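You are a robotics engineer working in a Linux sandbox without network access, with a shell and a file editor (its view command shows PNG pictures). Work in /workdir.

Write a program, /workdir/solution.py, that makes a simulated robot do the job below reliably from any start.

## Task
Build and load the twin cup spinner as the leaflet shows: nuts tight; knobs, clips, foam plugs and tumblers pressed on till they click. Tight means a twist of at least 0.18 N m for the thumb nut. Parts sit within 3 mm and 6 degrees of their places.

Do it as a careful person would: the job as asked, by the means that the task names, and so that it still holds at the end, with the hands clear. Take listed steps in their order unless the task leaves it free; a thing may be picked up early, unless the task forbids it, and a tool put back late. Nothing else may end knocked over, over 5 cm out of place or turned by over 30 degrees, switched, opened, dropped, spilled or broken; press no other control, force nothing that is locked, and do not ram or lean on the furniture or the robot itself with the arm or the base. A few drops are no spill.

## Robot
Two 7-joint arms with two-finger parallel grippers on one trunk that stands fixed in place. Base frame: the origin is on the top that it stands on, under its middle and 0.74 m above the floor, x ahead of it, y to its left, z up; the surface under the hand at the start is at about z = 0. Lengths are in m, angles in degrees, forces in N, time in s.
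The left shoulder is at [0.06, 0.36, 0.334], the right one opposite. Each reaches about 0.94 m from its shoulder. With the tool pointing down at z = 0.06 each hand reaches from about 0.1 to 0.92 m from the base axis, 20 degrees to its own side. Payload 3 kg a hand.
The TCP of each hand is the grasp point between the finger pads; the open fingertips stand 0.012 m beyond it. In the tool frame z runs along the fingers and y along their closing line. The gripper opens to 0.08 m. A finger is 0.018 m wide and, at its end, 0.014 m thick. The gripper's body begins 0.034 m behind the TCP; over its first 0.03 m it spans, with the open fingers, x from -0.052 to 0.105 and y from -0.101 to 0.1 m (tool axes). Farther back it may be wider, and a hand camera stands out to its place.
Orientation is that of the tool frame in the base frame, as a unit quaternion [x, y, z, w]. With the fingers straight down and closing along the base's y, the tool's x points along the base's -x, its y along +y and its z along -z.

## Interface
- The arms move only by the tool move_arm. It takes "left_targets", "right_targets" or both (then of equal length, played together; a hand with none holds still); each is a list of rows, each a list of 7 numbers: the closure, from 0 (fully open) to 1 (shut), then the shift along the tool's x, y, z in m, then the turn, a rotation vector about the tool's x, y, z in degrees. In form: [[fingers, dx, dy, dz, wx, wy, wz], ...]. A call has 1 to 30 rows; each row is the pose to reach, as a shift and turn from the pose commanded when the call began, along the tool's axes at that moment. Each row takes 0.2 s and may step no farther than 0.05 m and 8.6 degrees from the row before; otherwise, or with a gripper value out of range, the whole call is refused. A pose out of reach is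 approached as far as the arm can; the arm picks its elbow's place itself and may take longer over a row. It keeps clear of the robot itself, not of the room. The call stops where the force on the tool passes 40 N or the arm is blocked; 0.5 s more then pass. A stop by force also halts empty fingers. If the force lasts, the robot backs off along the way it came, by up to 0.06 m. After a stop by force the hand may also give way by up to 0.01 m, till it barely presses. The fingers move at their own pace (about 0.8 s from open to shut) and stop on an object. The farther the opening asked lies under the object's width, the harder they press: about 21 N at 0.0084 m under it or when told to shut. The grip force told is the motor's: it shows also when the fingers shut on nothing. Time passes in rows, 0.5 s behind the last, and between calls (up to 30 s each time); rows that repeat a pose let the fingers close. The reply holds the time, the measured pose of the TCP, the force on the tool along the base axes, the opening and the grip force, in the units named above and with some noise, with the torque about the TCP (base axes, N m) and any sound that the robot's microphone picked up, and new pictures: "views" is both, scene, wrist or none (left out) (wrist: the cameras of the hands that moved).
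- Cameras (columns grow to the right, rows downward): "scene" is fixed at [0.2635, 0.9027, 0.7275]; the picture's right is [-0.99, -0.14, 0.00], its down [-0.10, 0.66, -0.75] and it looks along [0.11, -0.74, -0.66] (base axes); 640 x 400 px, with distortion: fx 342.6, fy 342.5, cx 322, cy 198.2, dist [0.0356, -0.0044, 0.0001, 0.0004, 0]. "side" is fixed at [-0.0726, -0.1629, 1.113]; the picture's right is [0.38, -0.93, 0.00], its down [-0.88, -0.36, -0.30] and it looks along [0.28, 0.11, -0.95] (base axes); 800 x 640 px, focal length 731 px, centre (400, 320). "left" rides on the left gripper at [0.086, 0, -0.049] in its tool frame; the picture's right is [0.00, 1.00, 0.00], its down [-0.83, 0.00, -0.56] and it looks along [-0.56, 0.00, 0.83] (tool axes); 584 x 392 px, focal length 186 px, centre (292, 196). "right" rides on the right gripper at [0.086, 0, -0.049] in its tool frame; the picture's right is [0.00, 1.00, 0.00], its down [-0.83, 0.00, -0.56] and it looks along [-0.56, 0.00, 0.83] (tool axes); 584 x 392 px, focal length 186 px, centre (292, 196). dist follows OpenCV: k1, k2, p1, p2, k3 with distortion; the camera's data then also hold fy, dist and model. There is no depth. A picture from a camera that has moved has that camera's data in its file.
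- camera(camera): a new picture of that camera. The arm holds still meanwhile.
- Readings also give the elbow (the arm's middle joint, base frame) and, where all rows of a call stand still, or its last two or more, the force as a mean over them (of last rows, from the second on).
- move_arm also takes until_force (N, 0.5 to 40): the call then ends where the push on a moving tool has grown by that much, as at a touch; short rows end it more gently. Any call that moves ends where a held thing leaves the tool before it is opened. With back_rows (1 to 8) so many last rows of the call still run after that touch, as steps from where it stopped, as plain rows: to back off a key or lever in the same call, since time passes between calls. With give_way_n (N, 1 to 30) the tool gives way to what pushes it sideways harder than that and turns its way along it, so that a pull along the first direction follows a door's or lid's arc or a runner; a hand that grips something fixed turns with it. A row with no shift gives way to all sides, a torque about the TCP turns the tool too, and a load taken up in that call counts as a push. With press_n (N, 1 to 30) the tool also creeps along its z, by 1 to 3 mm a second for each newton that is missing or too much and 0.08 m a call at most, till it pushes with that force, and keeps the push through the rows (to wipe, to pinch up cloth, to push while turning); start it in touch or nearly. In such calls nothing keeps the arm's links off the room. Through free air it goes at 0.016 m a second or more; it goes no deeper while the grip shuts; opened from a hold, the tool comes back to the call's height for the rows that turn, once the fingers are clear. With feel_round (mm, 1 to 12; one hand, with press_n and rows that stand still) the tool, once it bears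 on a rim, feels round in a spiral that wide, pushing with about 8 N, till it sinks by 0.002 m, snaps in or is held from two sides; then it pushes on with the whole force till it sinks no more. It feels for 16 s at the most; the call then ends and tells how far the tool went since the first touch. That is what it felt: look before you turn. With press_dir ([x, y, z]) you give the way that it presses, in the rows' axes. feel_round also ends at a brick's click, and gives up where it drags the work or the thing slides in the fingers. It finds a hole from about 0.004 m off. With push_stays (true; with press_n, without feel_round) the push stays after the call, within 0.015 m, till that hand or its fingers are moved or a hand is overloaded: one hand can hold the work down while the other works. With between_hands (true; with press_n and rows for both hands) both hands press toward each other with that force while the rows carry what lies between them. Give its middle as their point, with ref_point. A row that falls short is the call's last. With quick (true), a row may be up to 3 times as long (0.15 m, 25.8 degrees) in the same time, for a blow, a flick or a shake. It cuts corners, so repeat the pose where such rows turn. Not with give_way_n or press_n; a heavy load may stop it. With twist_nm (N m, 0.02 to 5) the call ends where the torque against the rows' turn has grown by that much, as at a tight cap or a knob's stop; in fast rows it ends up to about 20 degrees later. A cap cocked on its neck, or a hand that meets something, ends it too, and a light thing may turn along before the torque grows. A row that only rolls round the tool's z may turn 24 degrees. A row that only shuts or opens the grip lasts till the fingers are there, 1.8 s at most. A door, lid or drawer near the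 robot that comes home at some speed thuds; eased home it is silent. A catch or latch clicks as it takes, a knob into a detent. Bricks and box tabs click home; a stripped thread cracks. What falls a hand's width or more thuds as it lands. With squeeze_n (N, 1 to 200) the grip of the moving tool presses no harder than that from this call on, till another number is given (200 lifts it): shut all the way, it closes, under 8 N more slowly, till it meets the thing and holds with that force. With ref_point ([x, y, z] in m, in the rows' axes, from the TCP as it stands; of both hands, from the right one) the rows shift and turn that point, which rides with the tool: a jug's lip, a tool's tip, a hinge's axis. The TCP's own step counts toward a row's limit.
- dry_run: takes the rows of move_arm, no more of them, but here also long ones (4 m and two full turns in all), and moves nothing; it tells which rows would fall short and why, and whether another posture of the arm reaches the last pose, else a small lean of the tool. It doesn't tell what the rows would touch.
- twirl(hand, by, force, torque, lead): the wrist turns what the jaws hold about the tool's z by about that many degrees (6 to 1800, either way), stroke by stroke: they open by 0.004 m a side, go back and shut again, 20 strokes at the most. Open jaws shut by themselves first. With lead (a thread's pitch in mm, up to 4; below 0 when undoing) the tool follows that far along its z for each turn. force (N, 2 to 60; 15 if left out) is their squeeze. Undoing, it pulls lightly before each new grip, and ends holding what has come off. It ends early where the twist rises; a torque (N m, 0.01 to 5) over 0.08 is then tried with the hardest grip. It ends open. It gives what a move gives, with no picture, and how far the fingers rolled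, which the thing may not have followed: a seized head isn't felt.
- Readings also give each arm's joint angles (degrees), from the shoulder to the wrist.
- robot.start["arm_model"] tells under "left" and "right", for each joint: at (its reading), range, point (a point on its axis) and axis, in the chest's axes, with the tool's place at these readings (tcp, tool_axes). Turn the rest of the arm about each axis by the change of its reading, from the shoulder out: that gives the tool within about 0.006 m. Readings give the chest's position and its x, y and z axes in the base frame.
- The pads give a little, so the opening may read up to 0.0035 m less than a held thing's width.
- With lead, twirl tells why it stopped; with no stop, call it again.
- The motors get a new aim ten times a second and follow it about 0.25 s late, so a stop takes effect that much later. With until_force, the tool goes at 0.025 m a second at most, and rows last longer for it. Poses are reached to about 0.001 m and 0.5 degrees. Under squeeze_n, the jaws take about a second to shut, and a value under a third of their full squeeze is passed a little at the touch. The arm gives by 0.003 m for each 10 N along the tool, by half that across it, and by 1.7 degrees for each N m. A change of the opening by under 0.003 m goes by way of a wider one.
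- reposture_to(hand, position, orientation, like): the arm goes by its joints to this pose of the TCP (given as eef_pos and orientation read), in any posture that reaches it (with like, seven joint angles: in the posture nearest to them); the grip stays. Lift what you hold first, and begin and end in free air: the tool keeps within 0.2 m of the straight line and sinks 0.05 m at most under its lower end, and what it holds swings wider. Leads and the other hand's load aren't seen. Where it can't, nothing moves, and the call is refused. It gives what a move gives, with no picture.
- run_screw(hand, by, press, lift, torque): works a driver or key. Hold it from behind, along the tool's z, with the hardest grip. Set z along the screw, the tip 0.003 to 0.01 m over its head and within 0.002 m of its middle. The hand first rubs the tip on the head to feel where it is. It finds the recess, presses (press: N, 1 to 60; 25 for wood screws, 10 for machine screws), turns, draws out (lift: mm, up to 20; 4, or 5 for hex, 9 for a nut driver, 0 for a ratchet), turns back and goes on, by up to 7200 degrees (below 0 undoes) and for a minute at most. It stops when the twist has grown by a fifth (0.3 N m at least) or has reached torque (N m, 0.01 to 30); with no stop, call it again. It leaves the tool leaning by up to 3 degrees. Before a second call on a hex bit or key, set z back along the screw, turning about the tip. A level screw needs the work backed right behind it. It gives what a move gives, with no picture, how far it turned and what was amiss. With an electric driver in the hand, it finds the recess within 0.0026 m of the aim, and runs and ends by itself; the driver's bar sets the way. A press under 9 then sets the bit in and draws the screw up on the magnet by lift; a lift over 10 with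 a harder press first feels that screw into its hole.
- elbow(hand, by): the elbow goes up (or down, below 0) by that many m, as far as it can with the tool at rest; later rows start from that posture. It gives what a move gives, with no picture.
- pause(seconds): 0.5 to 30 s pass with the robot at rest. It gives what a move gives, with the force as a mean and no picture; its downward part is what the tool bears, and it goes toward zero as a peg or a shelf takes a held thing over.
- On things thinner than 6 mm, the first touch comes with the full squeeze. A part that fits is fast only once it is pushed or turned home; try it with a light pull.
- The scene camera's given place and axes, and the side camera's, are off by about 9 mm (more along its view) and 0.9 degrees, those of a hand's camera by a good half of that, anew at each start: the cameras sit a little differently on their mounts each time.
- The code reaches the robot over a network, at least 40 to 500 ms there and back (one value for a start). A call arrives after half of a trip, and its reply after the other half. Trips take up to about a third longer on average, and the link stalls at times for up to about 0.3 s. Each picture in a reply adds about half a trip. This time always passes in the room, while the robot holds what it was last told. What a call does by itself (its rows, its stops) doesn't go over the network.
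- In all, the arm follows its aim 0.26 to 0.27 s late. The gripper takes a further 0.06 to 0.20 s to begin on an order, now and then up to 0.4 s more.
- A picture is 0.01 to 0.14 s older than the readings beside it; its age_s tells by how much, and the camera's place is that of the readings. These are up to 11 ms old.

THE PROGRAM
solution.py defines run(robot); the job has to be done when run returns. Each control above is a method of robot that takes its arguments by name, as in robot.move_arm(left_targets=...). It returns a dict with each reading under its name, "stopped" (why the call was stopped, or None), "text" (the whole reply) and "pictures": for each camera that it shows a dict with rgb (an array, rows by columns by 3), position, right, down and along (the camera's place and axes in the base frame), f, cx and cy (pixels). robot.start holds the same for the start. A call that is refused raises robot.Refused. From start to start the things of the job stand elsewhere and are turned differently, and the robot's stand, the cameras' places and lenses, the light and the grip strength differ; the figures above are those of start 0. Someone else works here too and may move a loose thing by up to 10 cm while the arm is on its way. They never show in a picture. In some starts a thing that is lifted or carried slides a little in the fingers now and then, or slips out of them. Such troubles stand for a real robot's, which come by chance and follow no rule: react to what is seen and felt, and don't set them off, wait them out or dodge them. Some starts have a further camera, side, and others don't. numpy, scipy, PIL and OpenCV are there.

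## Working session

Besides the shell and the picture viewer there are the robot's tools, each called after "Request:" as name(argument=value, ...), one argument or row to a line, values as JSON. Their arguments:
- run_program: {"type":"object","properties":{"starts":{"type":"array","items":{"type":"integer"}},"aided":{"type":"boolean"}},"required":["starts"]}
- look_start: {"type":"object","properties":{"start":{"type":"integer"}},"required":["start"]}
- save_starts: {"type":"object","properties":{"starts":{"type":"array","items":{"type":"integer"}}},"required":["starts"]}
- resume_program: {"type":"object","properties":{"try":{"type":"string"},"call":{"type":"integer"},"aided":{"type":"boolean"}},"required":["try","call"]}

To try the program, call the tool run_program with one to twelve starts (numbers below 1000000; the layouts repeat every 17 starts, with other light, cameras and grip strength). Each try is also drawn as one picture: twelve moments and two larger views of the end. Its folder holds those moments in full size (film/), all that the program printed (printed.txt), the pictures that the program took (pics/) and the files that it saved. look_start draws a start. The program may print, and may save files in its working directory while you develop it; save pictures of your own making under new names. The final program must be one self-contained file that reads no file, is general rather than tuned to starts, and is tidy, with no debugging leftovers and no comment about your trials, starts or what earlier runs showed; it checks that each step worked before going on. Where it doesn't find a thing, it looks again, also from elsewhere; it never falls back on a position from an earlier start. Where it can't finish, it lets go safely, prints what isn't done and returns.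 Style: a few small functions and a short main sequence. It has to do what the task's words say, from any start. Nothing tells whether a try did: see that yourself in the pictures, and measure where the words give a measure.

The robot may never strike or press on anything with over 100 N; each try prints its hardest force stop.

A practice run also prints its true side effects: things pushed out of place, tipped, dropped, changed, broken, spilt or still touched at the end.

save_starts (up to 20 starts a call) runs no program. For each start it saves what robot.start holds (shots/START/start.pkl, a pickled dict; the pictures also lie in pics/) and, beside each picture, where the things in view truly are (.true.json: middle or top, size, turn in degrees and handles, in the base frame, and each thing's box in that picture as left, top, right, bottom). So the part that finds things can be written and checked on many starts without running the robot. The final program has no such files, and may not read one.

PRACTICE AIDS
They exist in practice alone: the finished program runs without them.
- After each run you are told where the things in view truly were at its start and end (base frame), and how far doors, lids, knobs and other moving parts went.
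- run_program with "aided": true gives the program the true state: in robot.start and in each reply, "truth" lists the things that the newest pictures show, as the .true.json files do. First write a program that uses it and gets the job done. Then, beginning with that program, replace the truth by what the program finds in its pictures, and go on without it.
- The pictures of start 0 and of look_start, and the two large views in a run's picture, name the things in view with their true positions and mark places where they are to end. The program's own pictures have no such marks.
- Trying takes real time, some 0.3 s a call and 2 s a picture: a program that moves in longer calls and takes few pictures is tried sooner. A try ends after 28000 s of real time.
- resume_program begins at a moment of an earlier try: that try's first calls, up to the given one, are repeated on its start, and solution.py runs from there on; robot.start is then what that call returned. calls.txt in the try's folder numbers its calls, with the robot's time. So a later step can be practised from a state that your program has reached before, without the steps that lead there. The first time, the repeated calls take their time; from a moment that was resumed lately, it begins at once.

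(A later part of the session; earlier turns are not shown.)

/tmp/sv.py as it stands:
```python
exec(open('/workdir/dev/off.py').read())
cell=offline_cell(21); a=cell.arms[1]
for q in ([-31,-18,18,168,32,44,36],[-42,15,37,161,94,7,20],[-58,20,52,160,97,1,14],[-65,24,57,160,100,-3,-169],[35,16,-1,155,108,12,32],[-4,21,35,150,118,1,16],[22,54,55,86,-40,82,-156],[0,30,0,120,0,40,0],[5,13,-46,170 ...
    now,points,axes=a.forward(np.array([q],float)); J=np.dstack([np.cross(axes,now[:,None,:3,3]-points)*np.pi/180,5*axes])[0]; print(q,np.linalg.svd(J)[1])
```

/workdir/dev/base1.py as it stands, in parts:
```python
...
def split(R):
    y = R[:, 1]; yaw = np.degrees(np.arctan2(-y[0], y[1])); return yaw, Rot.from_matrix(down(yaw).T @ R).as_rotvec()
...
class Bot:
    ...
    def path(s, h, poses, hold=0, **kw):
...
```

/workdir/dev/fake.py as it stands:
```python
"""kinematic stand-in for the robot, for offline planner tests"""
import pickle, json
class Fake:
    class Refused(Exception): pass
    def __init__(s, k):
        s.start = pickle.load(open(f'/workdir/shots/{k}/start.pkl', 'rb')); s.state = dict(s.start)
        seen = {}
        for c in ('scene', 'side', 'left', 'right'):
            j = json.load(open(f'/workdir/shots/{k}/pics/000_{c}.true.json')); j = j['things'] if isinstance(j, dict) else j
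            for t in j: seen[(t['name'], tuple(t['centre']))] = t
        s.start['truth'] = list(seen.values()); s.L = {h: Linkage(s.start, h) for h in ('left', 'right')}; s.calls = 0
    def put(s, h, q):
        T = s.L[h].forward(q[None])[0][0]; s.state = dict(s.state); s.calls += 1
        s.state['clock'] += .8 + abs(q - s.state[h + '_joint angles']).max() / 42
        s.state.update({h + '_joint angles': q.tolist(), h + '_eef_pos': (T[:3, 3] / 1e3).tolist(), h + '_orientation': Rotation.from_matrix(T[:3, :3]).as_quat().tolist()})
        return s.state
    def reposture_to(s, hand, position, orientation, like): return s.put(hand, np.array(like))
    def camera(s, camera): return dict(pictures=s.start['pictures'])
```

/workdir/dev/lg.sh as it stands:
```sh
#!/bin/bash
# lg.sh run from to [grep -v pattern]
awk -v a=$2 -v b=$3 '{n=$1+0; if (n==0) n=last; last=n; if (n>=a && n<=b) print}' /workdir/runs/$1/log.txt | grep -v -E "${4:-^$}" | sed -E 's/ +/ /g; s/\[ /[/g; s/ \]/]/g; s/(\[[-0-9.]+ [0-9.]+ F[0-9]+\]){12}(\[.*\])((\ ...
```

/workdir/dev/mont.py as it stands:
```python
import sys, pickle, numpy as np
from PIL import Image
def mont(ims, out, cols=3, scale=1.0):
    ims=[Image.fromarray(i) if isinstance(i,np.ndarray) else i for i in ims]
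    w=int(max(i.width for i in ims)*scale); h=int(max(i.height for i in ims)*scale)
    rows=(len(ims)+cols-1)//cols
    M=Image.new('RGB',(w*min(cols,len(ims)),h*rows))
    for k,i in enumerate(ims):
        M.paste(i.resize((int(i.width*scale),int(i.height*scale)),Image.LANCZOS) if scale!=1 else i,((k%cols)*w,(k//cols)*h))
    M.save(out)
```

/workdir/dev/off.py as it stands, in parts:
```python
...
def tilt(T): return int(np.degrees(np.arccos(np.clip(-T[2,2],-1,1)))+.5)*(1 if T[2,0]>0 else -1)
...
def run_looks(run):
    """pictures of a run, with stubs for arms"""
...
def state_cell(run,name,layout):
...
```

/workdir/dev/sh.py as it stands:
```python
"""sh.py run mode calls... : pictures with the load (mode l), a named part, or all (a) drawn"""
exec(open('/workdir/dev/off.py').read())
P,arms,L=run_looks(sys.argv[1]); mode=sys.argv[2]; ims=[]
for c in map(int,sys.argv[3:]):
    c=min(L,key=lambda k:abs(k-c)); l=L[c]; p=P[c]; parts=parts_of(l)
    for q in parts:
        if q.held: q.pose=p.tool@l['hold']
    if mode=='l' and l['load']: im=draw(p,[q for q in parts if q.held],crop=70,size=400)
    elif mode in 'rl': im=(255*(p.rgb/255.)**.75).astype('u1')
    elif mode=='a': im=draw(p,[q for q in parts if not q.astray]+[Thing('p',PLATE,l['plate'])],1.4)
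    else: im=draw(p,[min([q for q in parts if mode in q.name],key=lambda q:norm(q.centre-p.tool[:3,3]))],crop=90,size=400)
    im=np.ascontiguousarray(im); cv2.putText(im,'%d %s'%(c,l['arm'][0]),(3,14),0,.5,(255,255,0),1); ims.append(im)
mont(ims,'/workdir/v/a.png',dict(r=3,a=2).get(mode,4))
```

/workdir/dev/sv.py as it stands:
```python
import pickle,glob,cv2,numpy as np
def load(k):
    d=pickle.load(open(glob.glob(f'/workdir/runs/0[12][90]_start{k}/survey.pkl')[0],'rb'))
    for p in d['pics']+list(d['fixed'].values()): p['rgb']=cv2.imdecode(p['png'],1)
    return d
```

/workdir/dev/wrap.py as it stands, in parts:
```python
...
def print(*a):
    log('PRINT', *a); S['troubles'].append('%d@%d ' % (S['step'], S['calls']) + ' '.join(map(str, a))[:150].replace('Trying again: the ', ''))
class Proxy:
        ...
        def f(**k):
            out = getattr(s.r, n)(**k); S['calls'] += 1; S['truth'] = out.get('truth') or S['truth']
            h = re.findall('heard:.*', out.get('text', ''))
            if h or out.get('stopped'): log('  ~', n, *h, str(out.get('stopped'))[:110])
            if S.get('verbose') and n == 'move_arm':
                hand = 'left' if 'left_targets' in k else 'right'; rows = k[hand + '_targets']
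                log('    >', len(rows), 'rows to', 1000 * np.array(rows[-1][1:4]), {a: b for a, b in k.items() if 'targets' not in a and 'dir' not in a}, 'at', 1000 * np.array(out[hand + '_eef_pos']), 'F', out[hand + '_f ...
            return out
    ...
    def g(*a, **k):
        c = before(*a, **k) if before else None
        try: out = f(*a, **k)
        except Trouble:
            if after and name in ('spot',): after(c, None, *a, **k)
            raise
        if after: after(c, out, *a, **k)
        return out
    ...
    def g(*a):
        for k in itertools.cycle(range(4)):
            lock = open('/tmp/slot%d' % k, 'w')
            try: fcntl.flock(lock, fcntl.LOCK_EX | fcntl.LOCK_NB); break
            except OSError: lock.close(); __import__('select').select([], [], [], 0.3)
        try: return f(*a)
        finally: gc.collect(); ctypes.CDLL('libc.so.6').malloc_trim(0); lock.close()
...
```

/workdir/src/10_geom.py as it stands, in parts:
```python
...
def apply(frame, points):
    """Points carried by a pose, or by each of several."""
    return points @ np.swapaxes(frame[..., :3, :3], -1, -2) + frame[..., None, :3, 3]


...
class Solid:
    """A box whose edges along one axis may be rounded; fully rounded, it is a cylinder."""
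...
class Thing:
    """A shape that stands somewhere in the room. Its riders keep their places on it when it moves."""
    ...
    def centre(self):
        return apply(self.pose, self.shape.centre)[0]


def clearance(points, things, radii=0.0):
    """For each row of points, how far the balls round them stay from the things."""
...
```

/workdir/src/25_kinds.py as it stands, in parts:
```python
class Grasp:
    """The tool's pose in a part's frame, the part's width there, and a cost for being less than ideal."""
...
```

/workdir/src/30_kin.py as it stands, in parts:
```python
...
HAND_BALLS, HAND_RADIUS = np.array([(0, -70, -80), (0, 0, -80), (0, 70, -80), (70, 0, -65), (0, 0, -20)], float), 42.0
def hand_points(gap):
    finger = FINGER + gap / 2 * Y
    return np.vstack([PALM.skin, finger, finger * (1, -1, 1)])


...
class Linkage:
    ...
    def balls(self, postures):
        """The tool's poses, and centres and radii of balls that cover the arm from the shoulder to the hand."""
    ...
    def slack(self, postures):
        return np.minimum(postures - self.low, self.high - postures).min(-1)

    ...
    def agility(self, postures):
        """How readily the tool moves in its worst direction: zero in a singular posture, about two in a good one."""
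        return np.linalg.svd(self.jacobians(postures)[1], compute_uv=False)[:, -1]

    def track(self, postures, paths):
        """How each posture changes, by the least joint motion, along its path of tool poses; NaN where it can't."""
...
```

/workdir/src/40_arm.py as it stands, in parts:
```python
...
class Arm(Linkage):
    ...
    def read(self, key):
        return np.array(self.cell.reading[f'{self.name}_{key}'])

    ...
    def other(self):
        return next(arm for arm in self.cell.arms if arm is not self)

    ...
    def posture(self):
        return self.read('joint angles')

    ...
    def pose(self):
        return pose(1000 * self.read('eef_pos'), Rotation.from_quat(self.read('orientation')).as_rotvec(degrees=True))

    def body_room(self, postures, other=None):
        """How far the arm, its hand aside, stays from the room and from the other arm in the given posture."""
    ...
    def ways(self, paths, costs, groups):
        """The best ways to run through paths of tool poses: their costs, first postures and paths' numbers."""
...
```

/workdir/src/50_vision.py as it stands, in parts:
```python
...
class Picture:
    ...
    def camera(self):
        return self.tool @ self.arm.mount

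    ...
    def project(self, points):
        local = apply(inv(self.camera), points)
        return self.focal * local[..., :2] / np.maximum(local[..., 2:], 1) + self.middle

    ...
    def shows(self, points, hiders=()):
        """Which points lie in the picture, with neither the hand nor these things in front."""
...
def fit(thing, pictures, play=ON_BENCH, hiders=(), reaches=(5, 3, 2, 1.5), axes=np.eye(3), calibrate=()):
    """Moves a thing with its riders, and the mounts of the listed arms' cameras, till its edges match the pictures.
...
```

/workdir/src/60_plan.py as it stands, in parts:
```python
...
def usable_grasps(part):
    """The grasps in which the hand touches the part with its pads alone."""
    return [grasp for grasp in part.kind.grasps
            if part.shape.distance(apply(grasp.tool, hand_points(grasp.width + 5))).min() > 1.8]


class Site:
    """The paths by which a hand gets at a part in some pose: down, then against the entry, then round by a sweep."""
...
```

```bash
cd /workdir; export OMP_NUM_THREADS=1; cat > /tmp/b1.py <<'EOF'
exec(open('/workdir/dev/off.py').read())
N='sh- sh+ u.3 u.55 u.8 f.85 f.65 el- wr- f.45- f.22- el+ wr+ f.45+ f.22+ t245 t200 t155 h0 h1 h2 hcam hfin'.split()
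for run,st,h,q in (('034_start34','02',1,[32,77,82,69,-61,83,-73]),('034_start35','05t',0,[71,-40,-51,170,131,-11,-179]),('034_start36','10',0,[34,64,59,76,-58,55,-166]),('034_start43','02',0,[47,38,30,88,-22,60,-2])):
    cell=state_cell(run,st,int(run[-2:])%17); a=cell.arms[h]; o=a.other; q=np.array([q],float)
    def B(a,q):
        t,b,r=a.balls(q); return np.vstack([b[0],apply(t[0],HAND_BALLS)]),np.r_[r,[42]*5],t[0]
    b,r,t=B(a,q); c,s,_=B(o,o.home[None]); D=cdist(b,c)-r[:,None]-s
    print(run,a.name,'tcp',t[:3,3].round(),'home',o.home,'room',a.body_room(q,o.home),[(N[i],N[j],int(D[i,j])) for i,j in zip(*np.unravel_index(np.argsort(D,None)[:4],D.shape))])
    H=apply(t,hand_points(40)); print('   ',sorted((int(clearance(H[None],[x])[0]),int(clearance(b[None,4:],[x],r[4:])[0]),x.name) for x in cell.fixtures)[:3], 'hand-other',(cdist(H,c)-s).min().round())
EOF
python /tmp/b1.py; grep -h "refused\|SHORT" runs/0[23]*/log.txt | wc -l; grep -c . runs/034_start43/calls.txt; sed -n 98,104p runs/034_start43/calls.txt | cut -c1-250
```

```text
034_start34 right tcp [229. 361. 204.] home [-75. -25.   0. 115.   0.  85.   0.] room [19.34] [('t155', 'sh-', 29), ('h1', 'sh-', 30), ('h2', 'sh-', 31), ('wr+', 'sh-', 36)]
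    [(40, 40, 'base'), (40, 40, 'base'), (40, 40, 'bench')] hand-other 16.0
034_start35 left tcp [311. 247. 172.] home [  0. -25.   0. 115.   0.  85.   0.] room [40.] [('wr+', 'sh+', 454), ('h0', 'sh+', 475), ('sh-', 'sh+', 504), ('hfin', 'sh+', 513)]
    [(40, 40, 'base'), (40, 40, 'base'), (40, 40, 'bench')] hand-other 473.0
034_start36 left tcp [ 288. -388.  170.] home [-75. -25.   0. 115.   0.  85.   0.] room [13.7] [('h2', 'sh+', 23), ('wr-', 'sh+', 28), ('t155', 'sh+', 45), ('t200', 'sh+', 47)]
    [(38, 32, 'keep off'), (40, 40, 'base'), (40, 40, 'base')] hand-other 6.0
034_start43 left tcp [ 293. -300.  204.] home [-75. -25.   0. 115.   0.  85.   0.] room [-0.44] [('h0', 'sh+', 9), ('wr-', 'sh+', 48), ('t155', 'sh+', 56), ('t200', 'sh+', 67)]
    [(40, 40, 'base'), (40, 40, 'base'), (40, 40, 'bench')] hand-other 4.0
30
136
98 194.0 s reposture_to
99 196.1 s move_arm
100 197.0 s move_arm
101 197.9 s move_arm
102 198.1 s dry_run
103 199.2 s move_arm
104 200.1 s move_arm
```

```bash
cd /workdir; export OMP_NUM_THREADS=1; cat > /tmp/b1.py <<'EOF'
exec(open('/workdir/dev/off.py').read())
cell=state_cell('034_start35','05t',1); nut=[p for p in cell.parts if p.name=='nut' and p.place is not None and p.place[1,3]<0][0]
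seat=pose(-6.7*Z)@nut.pose; print(seat[:3,3], [ (p.name,p.centre.round()) for p in cell.parts if p.place is None and norm(p.centre-seat[:3,3])<260])
holds=[Grasp(pose(turn=t*Z)@g.tool,g.width,g.cost) for g in usable_grasps(nut) for t in (0,7.5)]
for sweep in (45,30,15,0.1):
    site=Site(cell,nut,holds,seat,6.7*Z,sweep); live=np.isfinite(site.costs)
    z=-site.paths[live,5,:3,2]; az=np.degrees(np.arctan2(z[:,1],z[:,0])).round(); ti=np.degrees(np.arccos(z[:,2])).round()*np.sign(site.paths[live,5,2,0])
    print(sweep,{int(t):(int(az[ti==t].min()),int(az[ti==t].max())) for t in sorted(set(ti))})
    for a in cell.arms:
        W=sorted(site.ways(a),key=lambda w:w.cost)[:3]
        for w in W:
            tr=a.track(w.posture[None],w.path[None,1:])[0]; z=-w.path[5,:3,2]
            print('  ',a.name,int(w.cost),tilt(w.path[0]),int(np.degrees(np.arctan2(z[1],z[0]))),tr[5].round(),'j4max',tr[:,3].max().round(),'slack',a.slack(tr).min().round(),'ag',a.agility(tr[3:]).min().round(2),'room',a.body_room(tr,a.other.home).min().round())
print(cell.arms[0].points.round(), cell.arms[0].zero)
EOF
python /tmp/b1.py; sed -n 351,358p runs/034_start35/calls.txt
```

```text
[263.78 253.59  10.  ] [('knob', array([483., 199.,   9.])), ('knob', array([400., 394.,   9.])), ('clip', array([484., 312.,  26.]))]
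45 {-27: (106, 136), 27: (136, 136)}
30 {-27: (91, 136), 27: (121, 144), 36: (91, 151), 45: (91, 91), 54: (91, 91)}
   left 223 -27 106 [ 144.  -18. -129.  167.  139.   15. -200.] j4max 169.0 slack 5.0 ag 0.24 room 30.0
15 {-27: (76, 136), -18: (99, 144), 27: (106, 144), 36: (76, 151), 45: (76, 159), 54: (76, 166)}
   left 101 36 91 [ 114.  -45. -118.  159.  138.   -4.  -58.] j4max 162.0 slack 9.0 ag 1.42 room 40.0
   left 104 36 91 [-66.  45.  62. 159. 138.  -4. -58.] j4max 162.0 slack 9.0 ag 1.42 room 40.0
   left 108 36 91 [ 115.  -45. -119.  159.  138.   -4.  -58.] j4max 162.0 slack 10.0 ag 1.4 room 40.0
   right 103 -27 76 [  34.   87.   74.   67.  -70.  102. -157.] j4max 69.0 slack 11.0 ag 1.48 room 15.0
   right 104 -27 76 [  34.   87.   74.   67.  -70.  101. -157.] j4max 69.0 slack 11.0 ag 1.47 room 15.0
   right 114 -27 76 [-146.  -87. -106.   67.  -70.  102. -157.] j4max 69.0 slack 11.0 ag 1.48 room 15.0
0.1 {-27: (61, 136), -18: (84, 129), 9: (129, 129), 18: (129, 129), 27: (61, 144), 36: (61, 151), 45: (61, 159), 54: (61, 166), 63: (61, 159)}
   left 82 63 61 [ 82.  79. -65. 154.  94. 131. -15.] j4max 160.0 slack 14.0 ag 2.18 room 40.0
   left 83 63 61 [-98. -79. 115. 154.  94. 131. -15.] j4max 160.0 slack 14.0 ag 2.18 room 40.0
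   left 95 63 61 [-121.  -44.  127.  155.   78.   95.  -13.] j4max 163.0 slack 11.0 ag 1.99 room 40.0
   right 61 27 61 [ 32.  83.  69.  68. -60.  95.  34.] j4max 70.0 slack 16.0 ag 1.47 room 33.0
   right 61 -27 61 [  32.   84.   69.   68.  -60.   95. -146.] j4max 70.0 slack 15.0 ag 1.47 room 36.0
   right 61 -27 61 [  32.   83.   69.   68.  -60.   95. -146.] j4max 70.0 slack 16.0 ag 1.47 room 33.0
[[ 60. 360. 334.]
 [ 60. 360. 334.]
 [ 59. 360. 650.]
 [135. 328. 650.]
 [470. 186. 503.]
 [470. 186. 503.]
 [551. 152. 396.]] [ 17.87  -0.09   5.16 124.25   0.01  55.84  23.04]
351 685.3 s move_arm
352 688.5 s reposture_to
353 691.3 s reposture_to
354 692.3 s move_arm
355 693.1 s move_arm
356 693.9 s move_arm
357 694.0 s dry_run
358 700.9 s move_arm
```

```bash
cd /workdir; W=180 dev/lg.sh 034_start50 272 334 'mounted| plate '; echo; W=180 dev/lg.sh 034_start42 116 140 'mounted| plate '| head -8
```

```text
273 556 == step 5 install nut cpu 59
275 559 take nut right cost 8 tilt 36 gap 41 width 25 at [0. 0. 18.]
278 567 spot nut [0.0 0.0 0.0/-0.0] like -0.0 fit [-0.2 -1.5 0.0/-0.0] 
278 567 PRINT Trying again: the nut is not where it was
278 567 seek nut [205.7 294. 10.2]
294 597 <nut 0.87>
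294 597 found [286.9 317.8 10.2] [0. 0. 0.7] 
294 597 take nut right cost 9 tilt 36 gap 41 width 25 at [0. 0. 21.5]
298 607 spot nut [-0.0 0.1 0.0/-0.4] like 0.91 fit [-0.0 0.2 0.1/-0.7] 
300 609 spot nut [-0.2 -0.0 0.0/-0.3] like 0.78 fit [-0.3 -0.0 0.3/-0.6] 
304 613 taken gap 24.6 grip 22.2 F [0.3 0.6 -0.3] slid [-0.5 0. 0.7]
304 613 mount nut right cost 16 tilt 36 gap 32 width 25 at [0. 0. 21.5]
306 616 hold 31 0.72 gap 24.6 
308 620 PRINT Trying again: the nut has left the fingers
309 620 ~ move_arm stopped in row 1 (right hand): the held thing left the tool; the commanded pose is now the measured one
309 621 PRINT Trying again: the right arm stopped: stopped in row 1 (right hand): the held thing left the tool; the commanded pose is now the measured one
309 621 seek nut [283.1 -56.2 56.2]
318 633 <nut 0.54>
318 633 found [281.6 -58.8 10.2] [0. 0. 0.4] 
318 633 take nut right cost 2 tilt -27 gap 41 width 25 at [0. 0. 21.5]
321 640 spot nut [0.3 -0.2 0.0/-0.2] like 0.87 fit [0.6 -0.4 -0.1/-0.4] 
323 643 spot nut [0.3 -0.2 0.0/0.1] like 0.82 fit [0.7 -0.5 -0.1/0.2] 
327 648 taken gap 24.9 grip 21.8 F [0.6 -0.7 0.1] slid [1.2 0. -0.7]
327 648 mount nut right cost 43 tilt -27 gap 32 width 25 at [0. 0. 21.5]
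329 650 hold 46 0.77 gap 24.9 
329 650 PRINT slid nut [0. 0. 5.4] 0.0 was -0.08
331 655 hold 46 0.67 gap 24.9 
332 655 ~ move_arm stopped in row 1 (right hand): the force on the tool changed by as much as was asked; the commanded pose now l
332 657 PRINT Trying again: the right hand met something
334 659 mount nut right cost 39 tilt -27 gap 33 width 26 at [-1. 0. 26.2]

121 239 spot bridge [0.5 0.4 0.0/0.0] like 0.62 fit [0.9 0.7 -0.7/0.0] true[-0.0 0.2 0.0]
123 242 spot bridge [0.0 0.0 0.0/0.0] like 0.0 fit [1.1 -0.1 -0.0/-0.4] true[41.0 -29.8 0.0]
123 242 PRINT Trying again: the bridge is not where it was
124 244 seek bridge [308. 108.8 21.]
132 255 <bridge 0.56>
132 255 found [349.2 78.4 21.] [0. 0. 87.4] true[-0.2 0.6 0.0]
132 255 take bridge right cost 3 tilt 30 gap 62 width 46 at [0. 60. 22.]
135 262 spot bridge [-0.0 0.1 0.0/-0.1] like 0.64 fit [-0.1 0.2 -0.5/-0.1] true[-0.1 0.4 0.0]
```

```bash
cd /workdir; W=170 dev/lg.sh 034_start38 810 843 'mounted| plate |spot'; for s in "34 935 965" "39 728 765" "42 736 757" "45 732 753"; do set -- $s; echo "-- $1"; W=170 dev/lg.sh 034_start$1 $2 $3 'mounted| plate |spot|== step|seated'; done
```

```text
818 1620 taken gap 20.8 grip 38.0 F [-0.1 -0.3 -0.2] slid [1. 0. -1.]
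818 1620 mount green arm right cost 51 tilt 0 gap 29 width 22 at [76. 0. 0.]
820 1622 hold 78 0.73 gap 20.8 true[0.3 -0.3 -1.2]
822 1626 hold 78 0.79 gap 20.8 true[0.6 -0.2 -0.1]
824 1628 hold 78 0.83 gap 20.8 true[0.5 0.3 -0.5]
826 1639 push 4 left 21.5 side [0. -0.1 -0.6] F [3.8 1.3 -0.6] T [-2. 4. -18.] 
838 1672 push 6 left 1.0 side [0. -0.1 -0.6] F [4.9 1.4 0.4] T [-8. -14. -18.] 
843 1676 seated True green arm [0.4 -1.4 0.7/-0.3] [1.6 1.6] 0.82 true[0.3 -1.6 0.0]
843 1676 == step 14 install pink arm cpu 127
843 1676 take pink arm right cost 50 tilt 15 gap 46 width 30 at [14.5 0. 0.]
-- 34
937 1977 take green arm left cost 24 tilt 0 gap 46 width 30 at [14.5 0. 0.]
946 1996 taken gap 29.1 grip 25.9 F [1.2 0.4 -0.8] slid [1.2 0. -1.]
946 1996 mount green arm left cost 59 tilt 0 gap 37 width 30 at [14.5 0. 0.]
948 2000 hold 105 0.68 gap 29.1 true[-0.1 0.6 -0.2]
950 2004 hold 105 0.77 gap 29.1 true[0.1 0.2 0.5]
952 2007 hold 105 0.78 gap 29.1 true[0.4 0.4 -0.2]
956 2020 push 4 left 20.8 side [-0. -0.8 0.1] F [3.1 -0.1 2.5] T [-1. -0. 3.] 
957 2024 push 6 left 20.6 side [-0. -0.7 -0.1] F [5.4 -0.2 1.8] T [-3. 2. 14.] 
961 2075 ~ move_arm stopped in row 8 (left hand): it sank and bears again, or is held from two sides; the commanded pose is now th
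961 2090 push 6 {'feel_round': 4} left -11.2 side [-0. -13. -14.3] F [0.8 -0.9 0.3] T [-5. 1. 3.] 
961 2090 PRINT Trying again: the green arm did not go home
964 2094 seek green arm [380.7 124.4 82.1]
-- 39
734 1552 taken gap 20.5 grip 41.9 F [-0.4 0.7 -1.1] slid [-1.5 0. 0.]
734 1552 mount green arm right cost 22 tilt 15 gap 29 width 22 at [76. 0. 0.]
736 1555 hold 90 0.73 gap 20.5 true[0.8 0.3 -0.4]
738 1559 hold 90 0.69 gap 20.5 true[0.2 0.0 -0.2]
740 1561 hold 90 0.77 gap 20.5 true[0.5 0.6 -0.7]
744 1573 push 4 left 20.4 side [0. 0.4 0.1] F [4. 0.5 1.2] T [-4. 15. -7.] 
745 1576 push 6 left 20.3 side [0. 0.5 -0.] F [6.9 -0.3 -0.4] T [-6. 12. 2.] 
746 1593 push 6 {'feel_round': 4} left 20.1 side [-0. -0.6 -2.6] F [4.7 -0.7 -0.3] T [-0. -2. 1.] 
747 1596 push 12 left 20.0 side [-0. -0.7 -3.] F [14.1 -1.9 -0.4] T [-6. -7. 13.] 
747 1596 PRINT Trying again: the green arm did not go home
751 1601 mount green arm right cost 86 tilt 15 gap 28 width 21 at [74.5 0. 0.4]
753 1602 hold 90 0.69 gap 20.4 true[0.6 -0.3 -0.4]
755 1606 hold 90 0.61 gap 20.4 true[0.2 -0.6 -0.3]
757 1609 hold 90 0.73 gap 20.4 true[0.4 -0.9 -0.5]
760 1620 push 4 left 20.3 side [0. 0. -0.1] F [3.8 0.2 -0.3] T [2. 11. 0.] 
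761 1624 push 6 left 20.2 side [-0. -0.1 -0.3] F [6.2 0.3 -0.5] T [-5. 5. 2.] 
762 1641 push 6 {'feel_round': 4} left 19.7 side [0. 0.9 -2.4] F [4.9 1.9 -0.9] T [1. -6. -15.] 
763 1643 push 12 left 19.7 side [0. 0.6 -2.7] F [11. 1.1 -0.1] T [-6. -4. -6.] 
763 1643 PRINT Trying again: the green arm did not go home
-- 42
741 1627 taken gap 20.3 grip 42.0 F [-0.5 1. -1.3] slid [-0.4 0. 1.4]
741 1627 mount green arm right cost 41 tilt 0 gap 29 width 22 at [76. 0. 0.]
744 1632 hold 81 0.61 gap 20.3 true[-0.5 0.2 -0.0]
746 1636 hold 81 0.74 gap 20.3 true[-0.2 0.4 0.0]
748 1638 hold 81 0.76 gap 20.3 true[0.4 0.6 0.2]
751 1650 push 4 left 21.9 side [-0. -0.1 -0.6] F [4.4 1.8 0.1] T [-2. 10. -24.] 
752 1653 push 6 left 21.8 side [-0. -0. -0.7] F [4.8 1.9 -0.2] T [-3. 7. -22.] 
754 1687 push 6 {'feel_round': 4} left 20.4 side [-0. -1. -2.4] F [5.6 0.1 0.9] T [1. 14. 1.] 
755 1690 push 12 left 20.3 side [-0. -1. -2.7] F [13. -0.3 1.5] T [-3. 22. 4.] 
755 1690 PRINT Trying again: the green arm did not go home
-- 45
733 1579 hold 82 0.83 gap 20.6 true[-0.2 0.4 -0.3]
735 1582 hold 82 0.81 gap 20.6 true[-0.4 0.5 -0.3]
737 1592 push 4 left 21.0 side [-0. -0.3 -0.5] F [3.7 -0. -0.3] T [-6. 12. -1.] 
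738 1596 push 6 left 21.0 side [-0. -0.1 -0.5] F [8.4 -0.3 1.] T [-4. 8. -1.] 
750 1798 push 6 {'feel_round': 4} left 7.2 side [-0. -3.5 -2.] F [5.6 -2.6 0.6] T [-4. 2. 37.] 
751 1800 push 12 left 6.9 side [-0. -3.7 -2.2] F [12.5 -3.2 -0.4] T [-5. -5. 44.] 
751 1800 PRINT Trying again: the green arm did not go home
```

```bash
cd /workdir; export OMP_NUM_THREADS=1; cat > /tmp/b1.py <<'EOF'
exec(open('/workdir/dev/off.py').read())
ims=[]
for run,calls in (('034_start38',(822,824,843,859)),('034_start39',(738,740)),('034_start42',(746,748)),('034_start45',(733,735)),('034_start34',(950,952))):
    P,arms,L=run_looks(run)
    for c in calls:
        c=min(L,key=lambda k:abs(k-c)); p=P[c]; l=L[c]; lane=-60 if c==859 else 60
        uv=p.project(apply(l['plate'],np.array([[-62,lane,68.]])))[0]; k=7; o=187-k*uv
        im=cv2.warpAffine((255*(p.rgb/255.)**.7).astype('u1'),np.array([[k,0,o[0]],[0,k,o[1]]]),(374,374),flags=cv2.INTER_CUBIC)
        sq=np.array([(-62,lane+a,68+b) for a in(-6.3,6.3) for b in(-6.3,6.3)]+[(-62,lane+13*np.cos(t),68+13*np.sin(t)) for t in np.arange(16)*np.pi/8])
        for q in p.project(apply(l['plate'],sq))*k+o: cv2.circle(im,(int(q[0]),int(q[1])),1,(0,255,255),-1)
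        cv2.putText(im,'%s %d %s'%(run[-2:],c,(apply(inv(l['plate']),p.camera[:3,3])[0]-(-62,lane,68)).round()),(3,14),0,.5,(255,255,0),1); ims.append(im)
mont(ims,'/workdir/v/a.png',4)
EOF
python /tmp/b1.py
```

```text
(no output)
```

View /workdir/v/a.png

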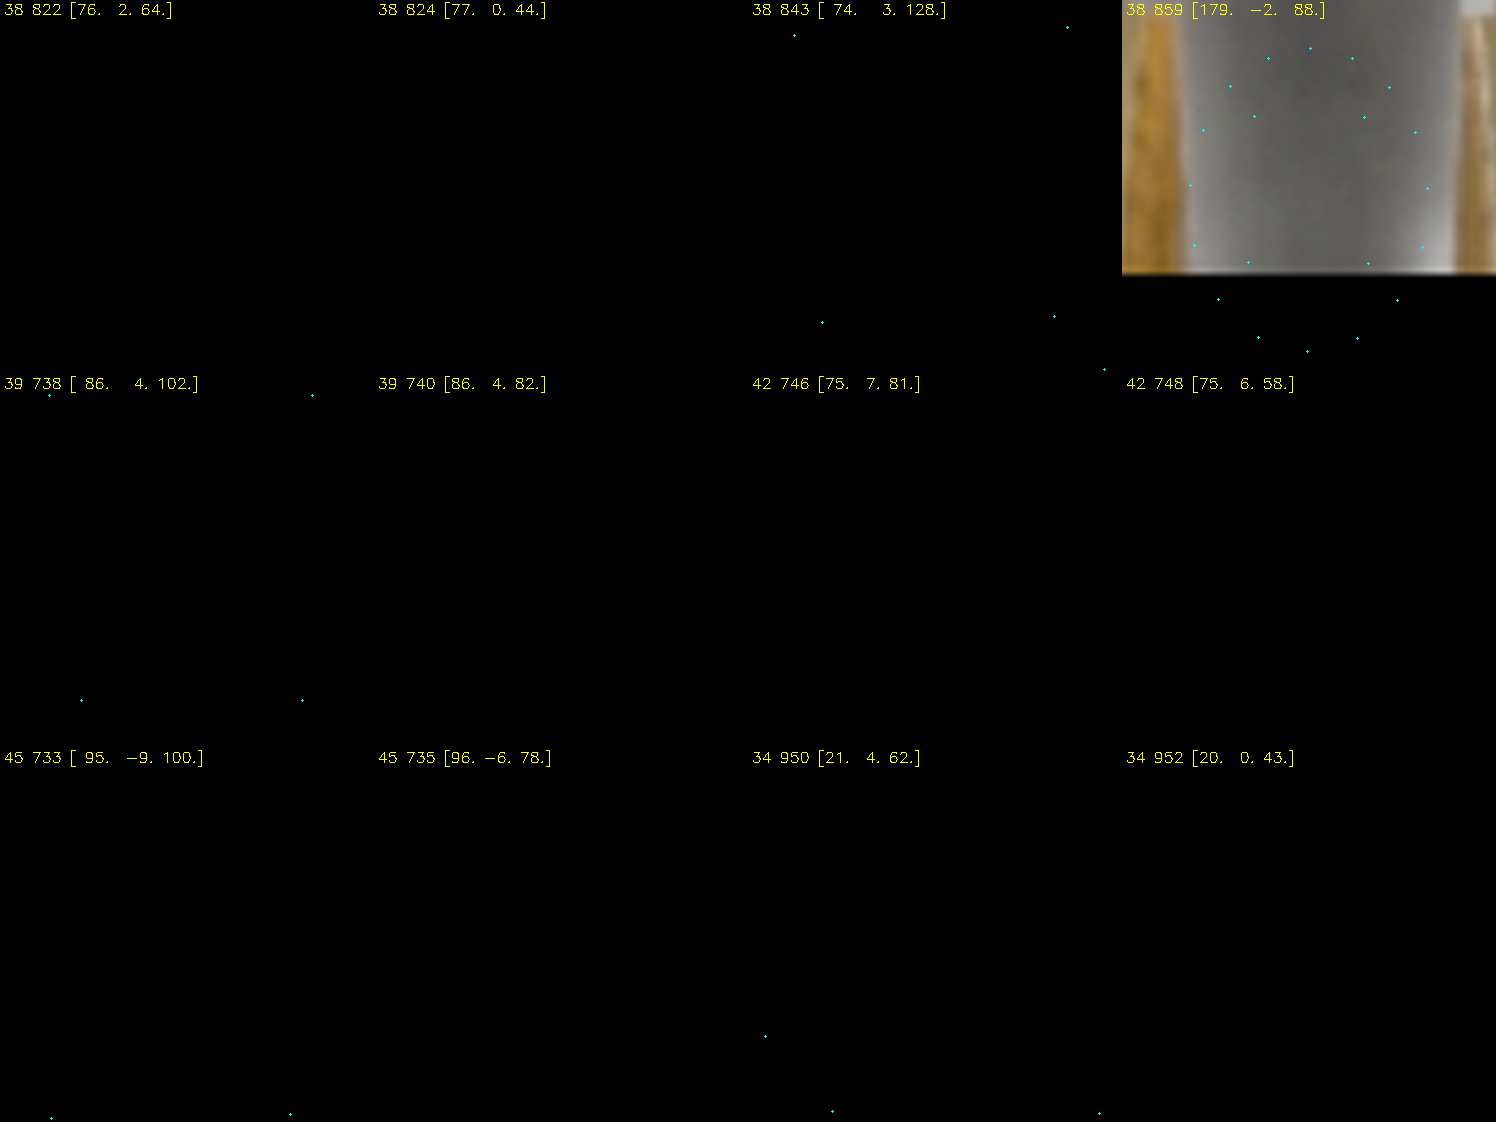

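```bash
cd /workdir; export OMP_NUM_THREADS=1; cat > /tmp/b1.py <<'EOF'
exec(open('/workdir/dev/off.py').read())
ims=[]
for run in ('034_start38','034_start39','034_start42','034_start45','034_start34'):
    P,arms,L=run_looks(run); C=[]
    for c,l in L.items():
        if c<300 or c>900: continue
        cam=l['tool']@l['mount']
        for lane in (60,-60):
            pt=apply(l['plate'],np.array([[-62,lane,68.]])); loc=apply(inv(cam),pt)[0]; e=apply(inv(l['plate']),cam[:3,3])[0]-(-62,lane,68)
            if loc[2]>0 and abs(loc[0]/loc[2])<1.3 and abs(loc[1]/loc[2])<.85 and e[0]>.45*norm(e) and not any('arm' in p[0] and (p[2] or p[4]) for p in l['parts']): C.append((-e[0]/norm(e)/loc[2],c,lane,e,pt))
    n=0
    for _,c,lane,e,pt in sorted(C,key=lambda x:x[0]):
        p=P[c]; l=L[c]
        if not p.shows(pt)[0]: continue
        uv=p.project(pt)[0]; k=-1.0/_*e[0]/norm(e)/186*7; o=150-k*uv
        im=cv2.warpAffine((255*(p.rgb/255.)**.6).astype('u1'),np.array([[k,0,o[0]],[0,k,o[1]]]),(300,300),flags=cv2.INTER_CUBIC)
        sq=np.array([(-62,lane+a,68+b) for a in(-6.3,6.3) for b in(-6.3,6.3)]+[(-62,lane+13*np.cos(t),68+13*np.sin(t)) for t in np.arange(16)*np.pi/8])
        for q in p.project(apply(l['plate'],sq))*k+o: cv2.circle(im,(int(q[0]),int(q[1])),1,(0,255,255),-1)
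        cv2.putText(im,'%s %d %d %s'%(run[-2:],c,lane,e.round()),(3,14),0,.45,(255,255,0),1); ims.append(im); n+=1
        if n==3: break
mont(ims,'/workdir/v/a.png',5)
EOF
python /tmp/b1.py
```

```text
(no output)
```

View /workdir/v/a.png

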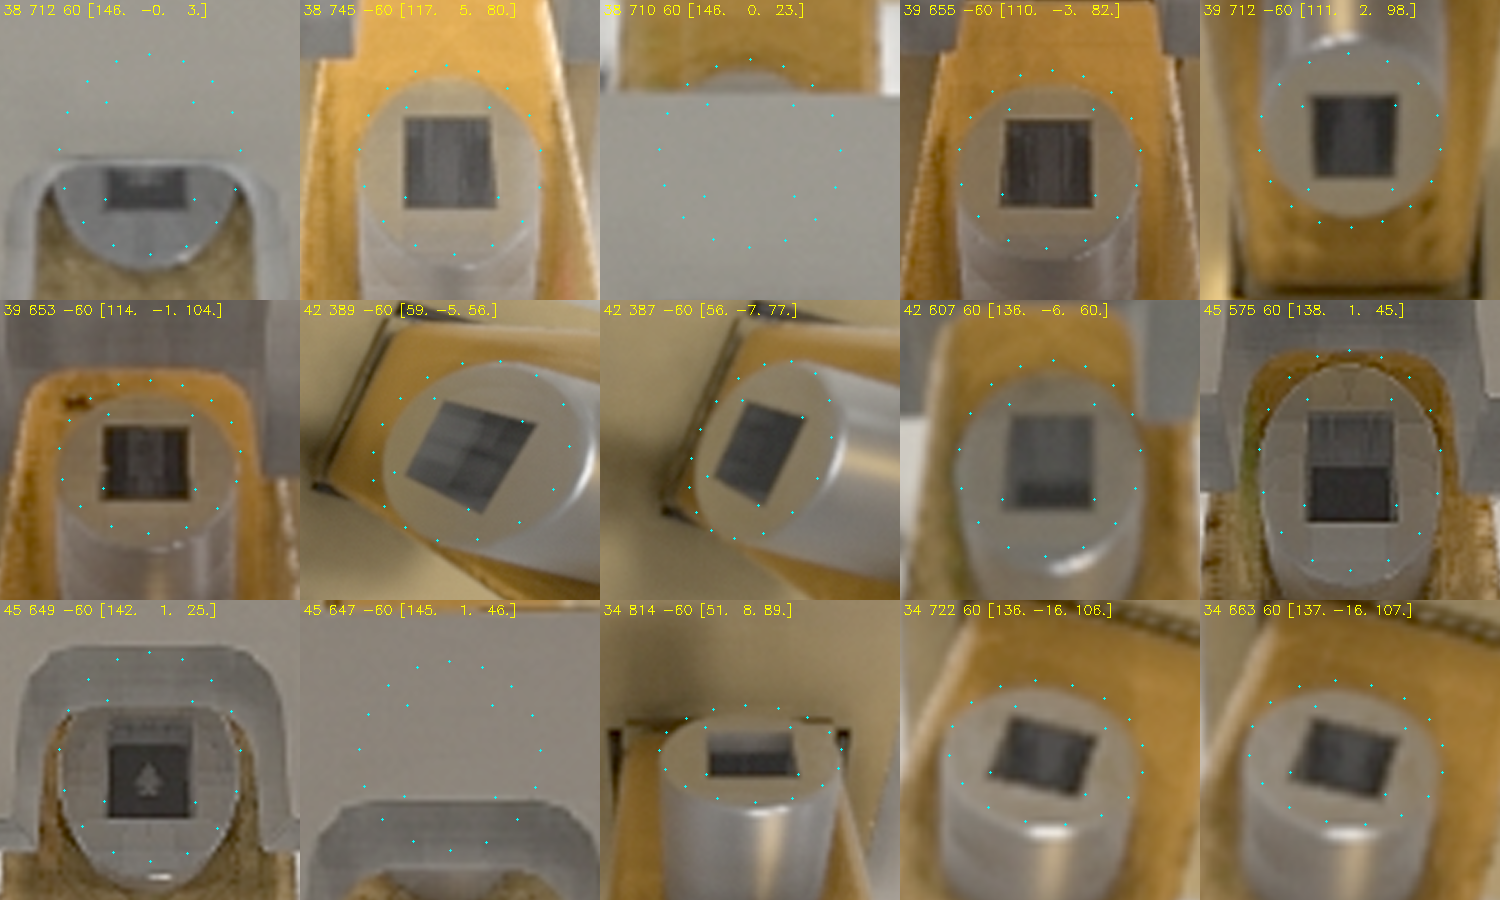

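```bash
cd /workdir; export OMP_NUM_THREADS=1; cat > /tmp/b1.py <<'EOF'
exec(open('/workdir/dev/off.py').read())
ims=[]
for run in ('034_start38','034_start39','034_start42','034_start45','034_start34'):
    P,arms,L=run_looks(run); C=[]
    for c,l in L.items():
        cam=l['tool']@l['mount']
        for n,T,placed,astray,held in l['parts']:
            if 'arm' not in n or T is None or astray or placed: continue
            if held: T=l['tool']@l['hold']
            pt=apply(T,np.array([[-76,0,0.]])); loc=apply(inv(cam),pt)[0]; e=apply(inv(T),cam[:3,3])[0]-(-76,0,0)
            if loc[2]>0 and abs(loc[0]/loc[2])<1.4 and abs(loc[1]/loc[2])<.98 and e[0]<.8*norm(e): C.append((loc[2],c,T,e,pt,n[0]+'H'*held))
    n=0
    for d,c,T,e,pt,tag in sorted(C,key=lambda x:x[0]):
        p=P[c]; l=L[c]
        if not p.shows(pt)[0]: continue
        uv=p.project(pt)[0]; k=d/186*7; o=150-k*uv
        im=cv2.warpAffine((255*(p.rgb/255.)**.6).astype('u1'),np.array([[k,0,o[0]],[0,k,o[1]]]),(300,300),flags=cv2.INTER_CUBIC)
        sq=np.array([(x,a,b) for x in(-85,-74,-63) for a in(-6,6) for b in(-6,6)])
        for q in p.project(apply(T,sq))*k+o: cv2.circle(im,(int(q[0]),int(q[1])),1,(0,255,255),-1)
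        cv2.putText(im,'%s %d %s %s'%(run[-2:],c,tag,e.round()),(3,14),0,.45,(255,255,0),1); ims.append(im); n+=1
        if n==3: break
mont(ims,'/workdir/v/a.png',5)
EOF
python /tmp/b1.py
```

```text
(no output)
```

View /workdir/v/a.png

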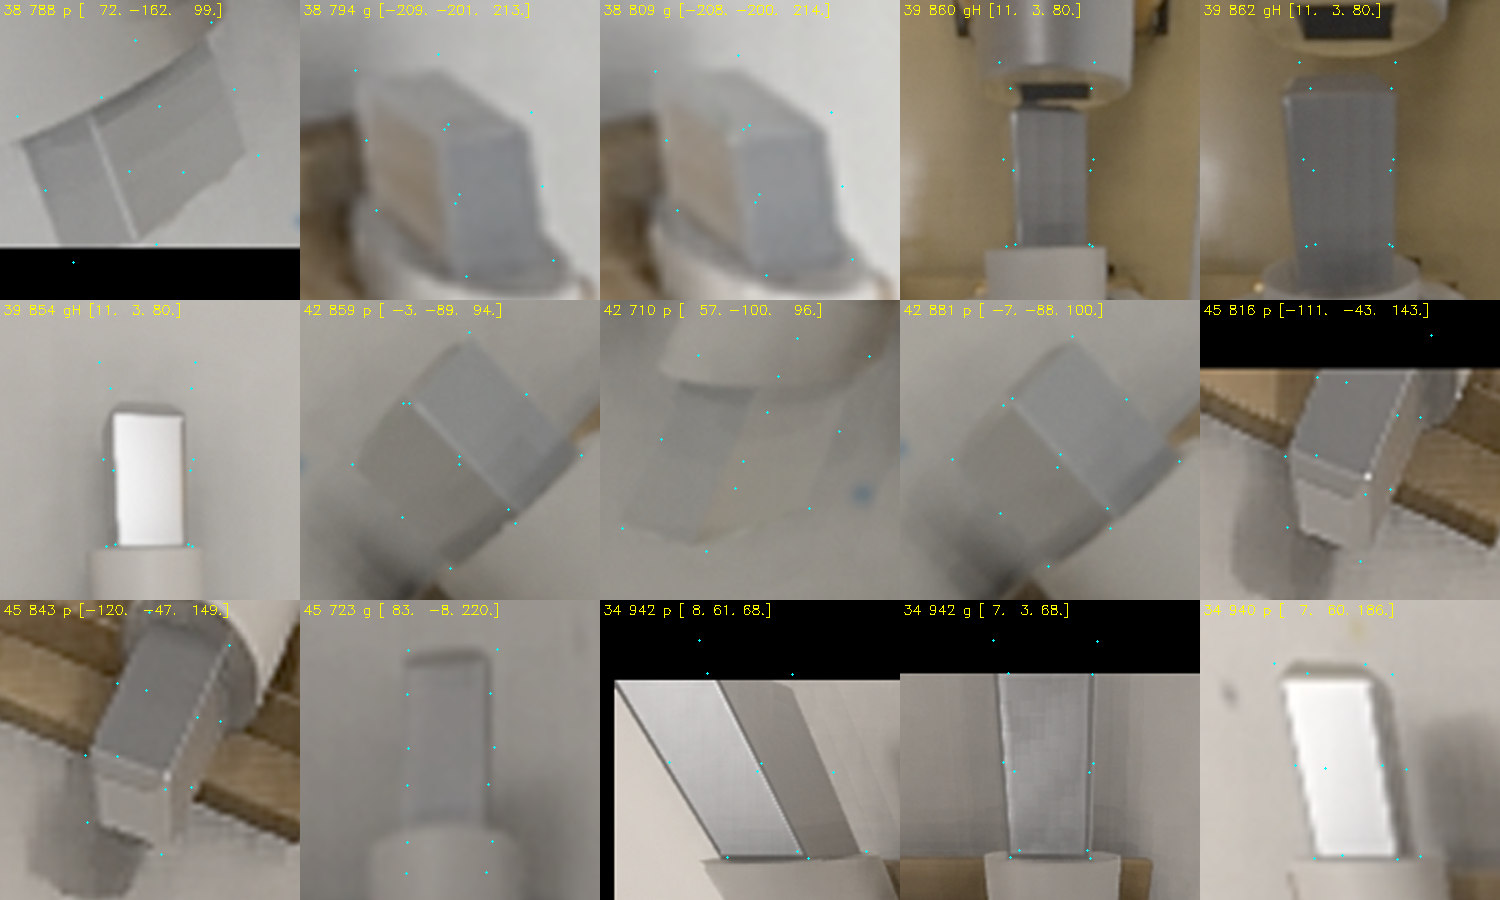

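```bash
cd /workdir; export OMP_NUM_THREADS=1; cat > /tmp/b1.py <<'EOF'
exec(open('/workdir/dev/off.py').read())
class Sq(Shape):
    def edges(s,eye):
        t=np.arange(-5,5.1,.5); h=s.h
        P=[(0,a*h,v) for a in(-1,1) for v in t]+[(0,v,a*h) for a in(-1,1) for v in t]; T=[Z]*(2*len(t))+[Y]*(2*len(t))
        return np.array(P,float),np.array(T)
for run in ('034_start38','034_start39','034_start42','034_start45','034_start34','034_start36'):
    P,arms,L=run_looks(run); R=[]
    for c,l in L.items():
        if c<200: continue
        cam=l['tool']@l['mount']
        for lane in (60,-60):
            pt=apply(l['plate'],np.array([[-62,lane,69.]])); loc=apply(inv(cam),pt)[0]; e=apply(inv(l['plate']),cam[:3,3])[0]-(-62,lane,69)
            if 0<loc[2]<210 and abs(loc[0]/loc[2])<1.3 and abs(loc[1]/loc[2])<.85 and e[0]>.45*norm(e) and not any('arm' in p[0] and (p[2] or p[4]) for p in l['parts']):
                p=P[c]; sh=Sq(Solid(.1,6,6)); sh.h=6.2; t=Thing('s',sh,l['plate']@pose((-62,lane,69.3)))
                f=fit(t,[p],(0,3,3,0,0,0),reaches=(2.5,2,1.5),axes=l['plate'][:3,:3])
                if f>.6: R.append((e[2]/e[0],*((inv(l['plate'])@t.pose)[1:3,3]-(lane,0))))
    R=np.array(R); print(run,len(R),'y',R[:,1].mean().round(2),R[:,1].std().round(2),'z',R[:,2].mean().round(2),R[:,2].std().round(2),'slope,z0',np.polyfit(R[:,0],R[:,2],1), R[:,0].min().round(2),R[:,0].max().round(2))
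EOF
python /tmp/b1.py; python dev/sh.py 034_start39 r 738 740 753 860 862 864; W=170 dev/lg.sh 034_start39 836 925 'mounted| plate |spot|== step'
```

```text
034_start38 13 y 0.51 0.81 z 69.22 0.45 slope,z0 [-0.9 69.9] 0.01 1.4
034_start39 11 y -0.27 0.77 z 69.93 0.76 slope,z0 [ 1.09 68.76] 0.74 1.46
034_start42 20 y 0.05 0.57 z 68.78 0.71 slope,z0 [-1.36 70.25] 0.44 1.6
034_start45 14 y 0.07 0.24 z 69.64 0.16 slope,z0 [-0.45 69.91] 0.17 0.93
034_start34 11 y -0.01 0.6 z 69.25 0.67 slope,z0 [-0.39 69.59] 0.77 1.75
034_start36 10 y -0.37 0.33 z 68.91 0.24 slope,z0 [22.94 52.1 ] 0.73 0.74
836 1826 PRINT Trying again: the green arm is not where it was
837 1828 seek green arm [210.8 -689.7 27.]
846 1841 <green arm 0.32>
846 1841 found [205.3 -685.2 27.] [0. 0. 0.5] true[0.7 -2.8 -13.0]
846 1841 take green arm right cost 26 tilt 15 gap 46 width 30 at [14.5 0. 0.]
856 1860 taken gap 28.7 grip 42.8 F [0.1 -0.3 -0.5] slid [-0.7 0. -0.2]
856 1860 mount green arm right cost 57 tilt 15 gap 37 width 30 at [14.5 0. 0.]
858 1864 hold 36 0.64 gap 28.7 true[0.1 -0.0 -13.3]
860 1868 hold 36 0.58 gap 28.7 true[-0.3 -1.1 -12.6]
862 1871 hold 36 0.34 gap 28.7 true[0.2 -1.4 -8.2]
869 1894 push 4 left 4.1 side [-0. 0.3 -0.9] F [2.9 -0.6 2.5] T [1. 6. 2.] 
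871 1898 push 6 left 1.4 side [0. -0.1 -1.2] F [5.9 -0.8 5.9] T [2. 10. 0.] 
876 1903 seated True green arm [-0.4 -0.5 0.2/-2.3] [0.7 3.1] 0.35 true[0.9 -6.4 -4.0]
876 1903 take pink arm right cost 9 tilt 30 gap 38 width 22 at [76. 0. 0.]
886 1922 taken gap 20.7 grip 41.5 F [0. -0.1 -0.5] slid [-0.3 0. -0.7]
886 1922 mount pink arm right cost 58 tilt 30 gap 29 width 22 at [76. 0. 0.]
890 1928 hold 8 0.28 gap 20.7 true[-0.6 -3.0 -0.3]
892 1933 hold 8 0.49 gap 20.7 true[-0.2 -2.0 -0.2]
893 1933 ~ move_arm stopped in row 1 (right hand): the force on the tool changed by as much as was asked; the commanded pose now l
893 1936 PRINT Trying again: the right hand met something
895 1938 mount pink arm right cost 121 tilt 30 gap 28 width 21 at [76.6 -0. -0.5]
897 1939 hold 8 0.29 gap 20.8 true[-0.2 -3.1 -0.4]
899 1943 hold 8 0.49 gap 20.8 true[0.5 -1.9 0.0]
901 1946 hold 8 0.50 gap 20.8 true[0.0 -2.2 -0.4]
904 1956 push 4 left 18.1 side [0. -0.7 -0.3] F [3.3 0. 1.4] T [-2. 20. -13.] 
909 1970 push 6 left 5.0 side [0. -1.1 0.2] F [6. 0.3 3.1] T [11. 29. 2.] 
910 1970 ~ move_arm stopped in row 8 (right hand): it sank and bears again, or is held from two sides; the commanded pose is now t
910 1975 push 6 {'feel_round': 4} left -0.1 side [0. -0.4 -2.7] F [-0.4 0.4 -1.9] T [2. -1. -3.] 
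915 1979 seated False pink arm [-0.9 1.2 -0.2/1.1] [1.5 1.6] 0.0 true[4.8 -25.1 -12.0]
923 1991 seated False pink arm [-0.6 -0.1 -0.8/1.9] [1. 2.1] 0.0 true[4.9 -25.1 -12.0]
923 1991 seated False pink arm [-1.5 0.7 0.5/1.7] [1.8 1.7] 0.0 true[4.7 -25.1 -12.0]
923 1991 seated False pink arm [1.2 -0.0 -1.2/1.0] [1.7 1.9] 0.0 true[4.7 -25.1 -12.0]
923 1991 PRINT Trying again: the pink arm is not in its place
923 1991 seek pink arm [286.3 -390.9 68.]
```

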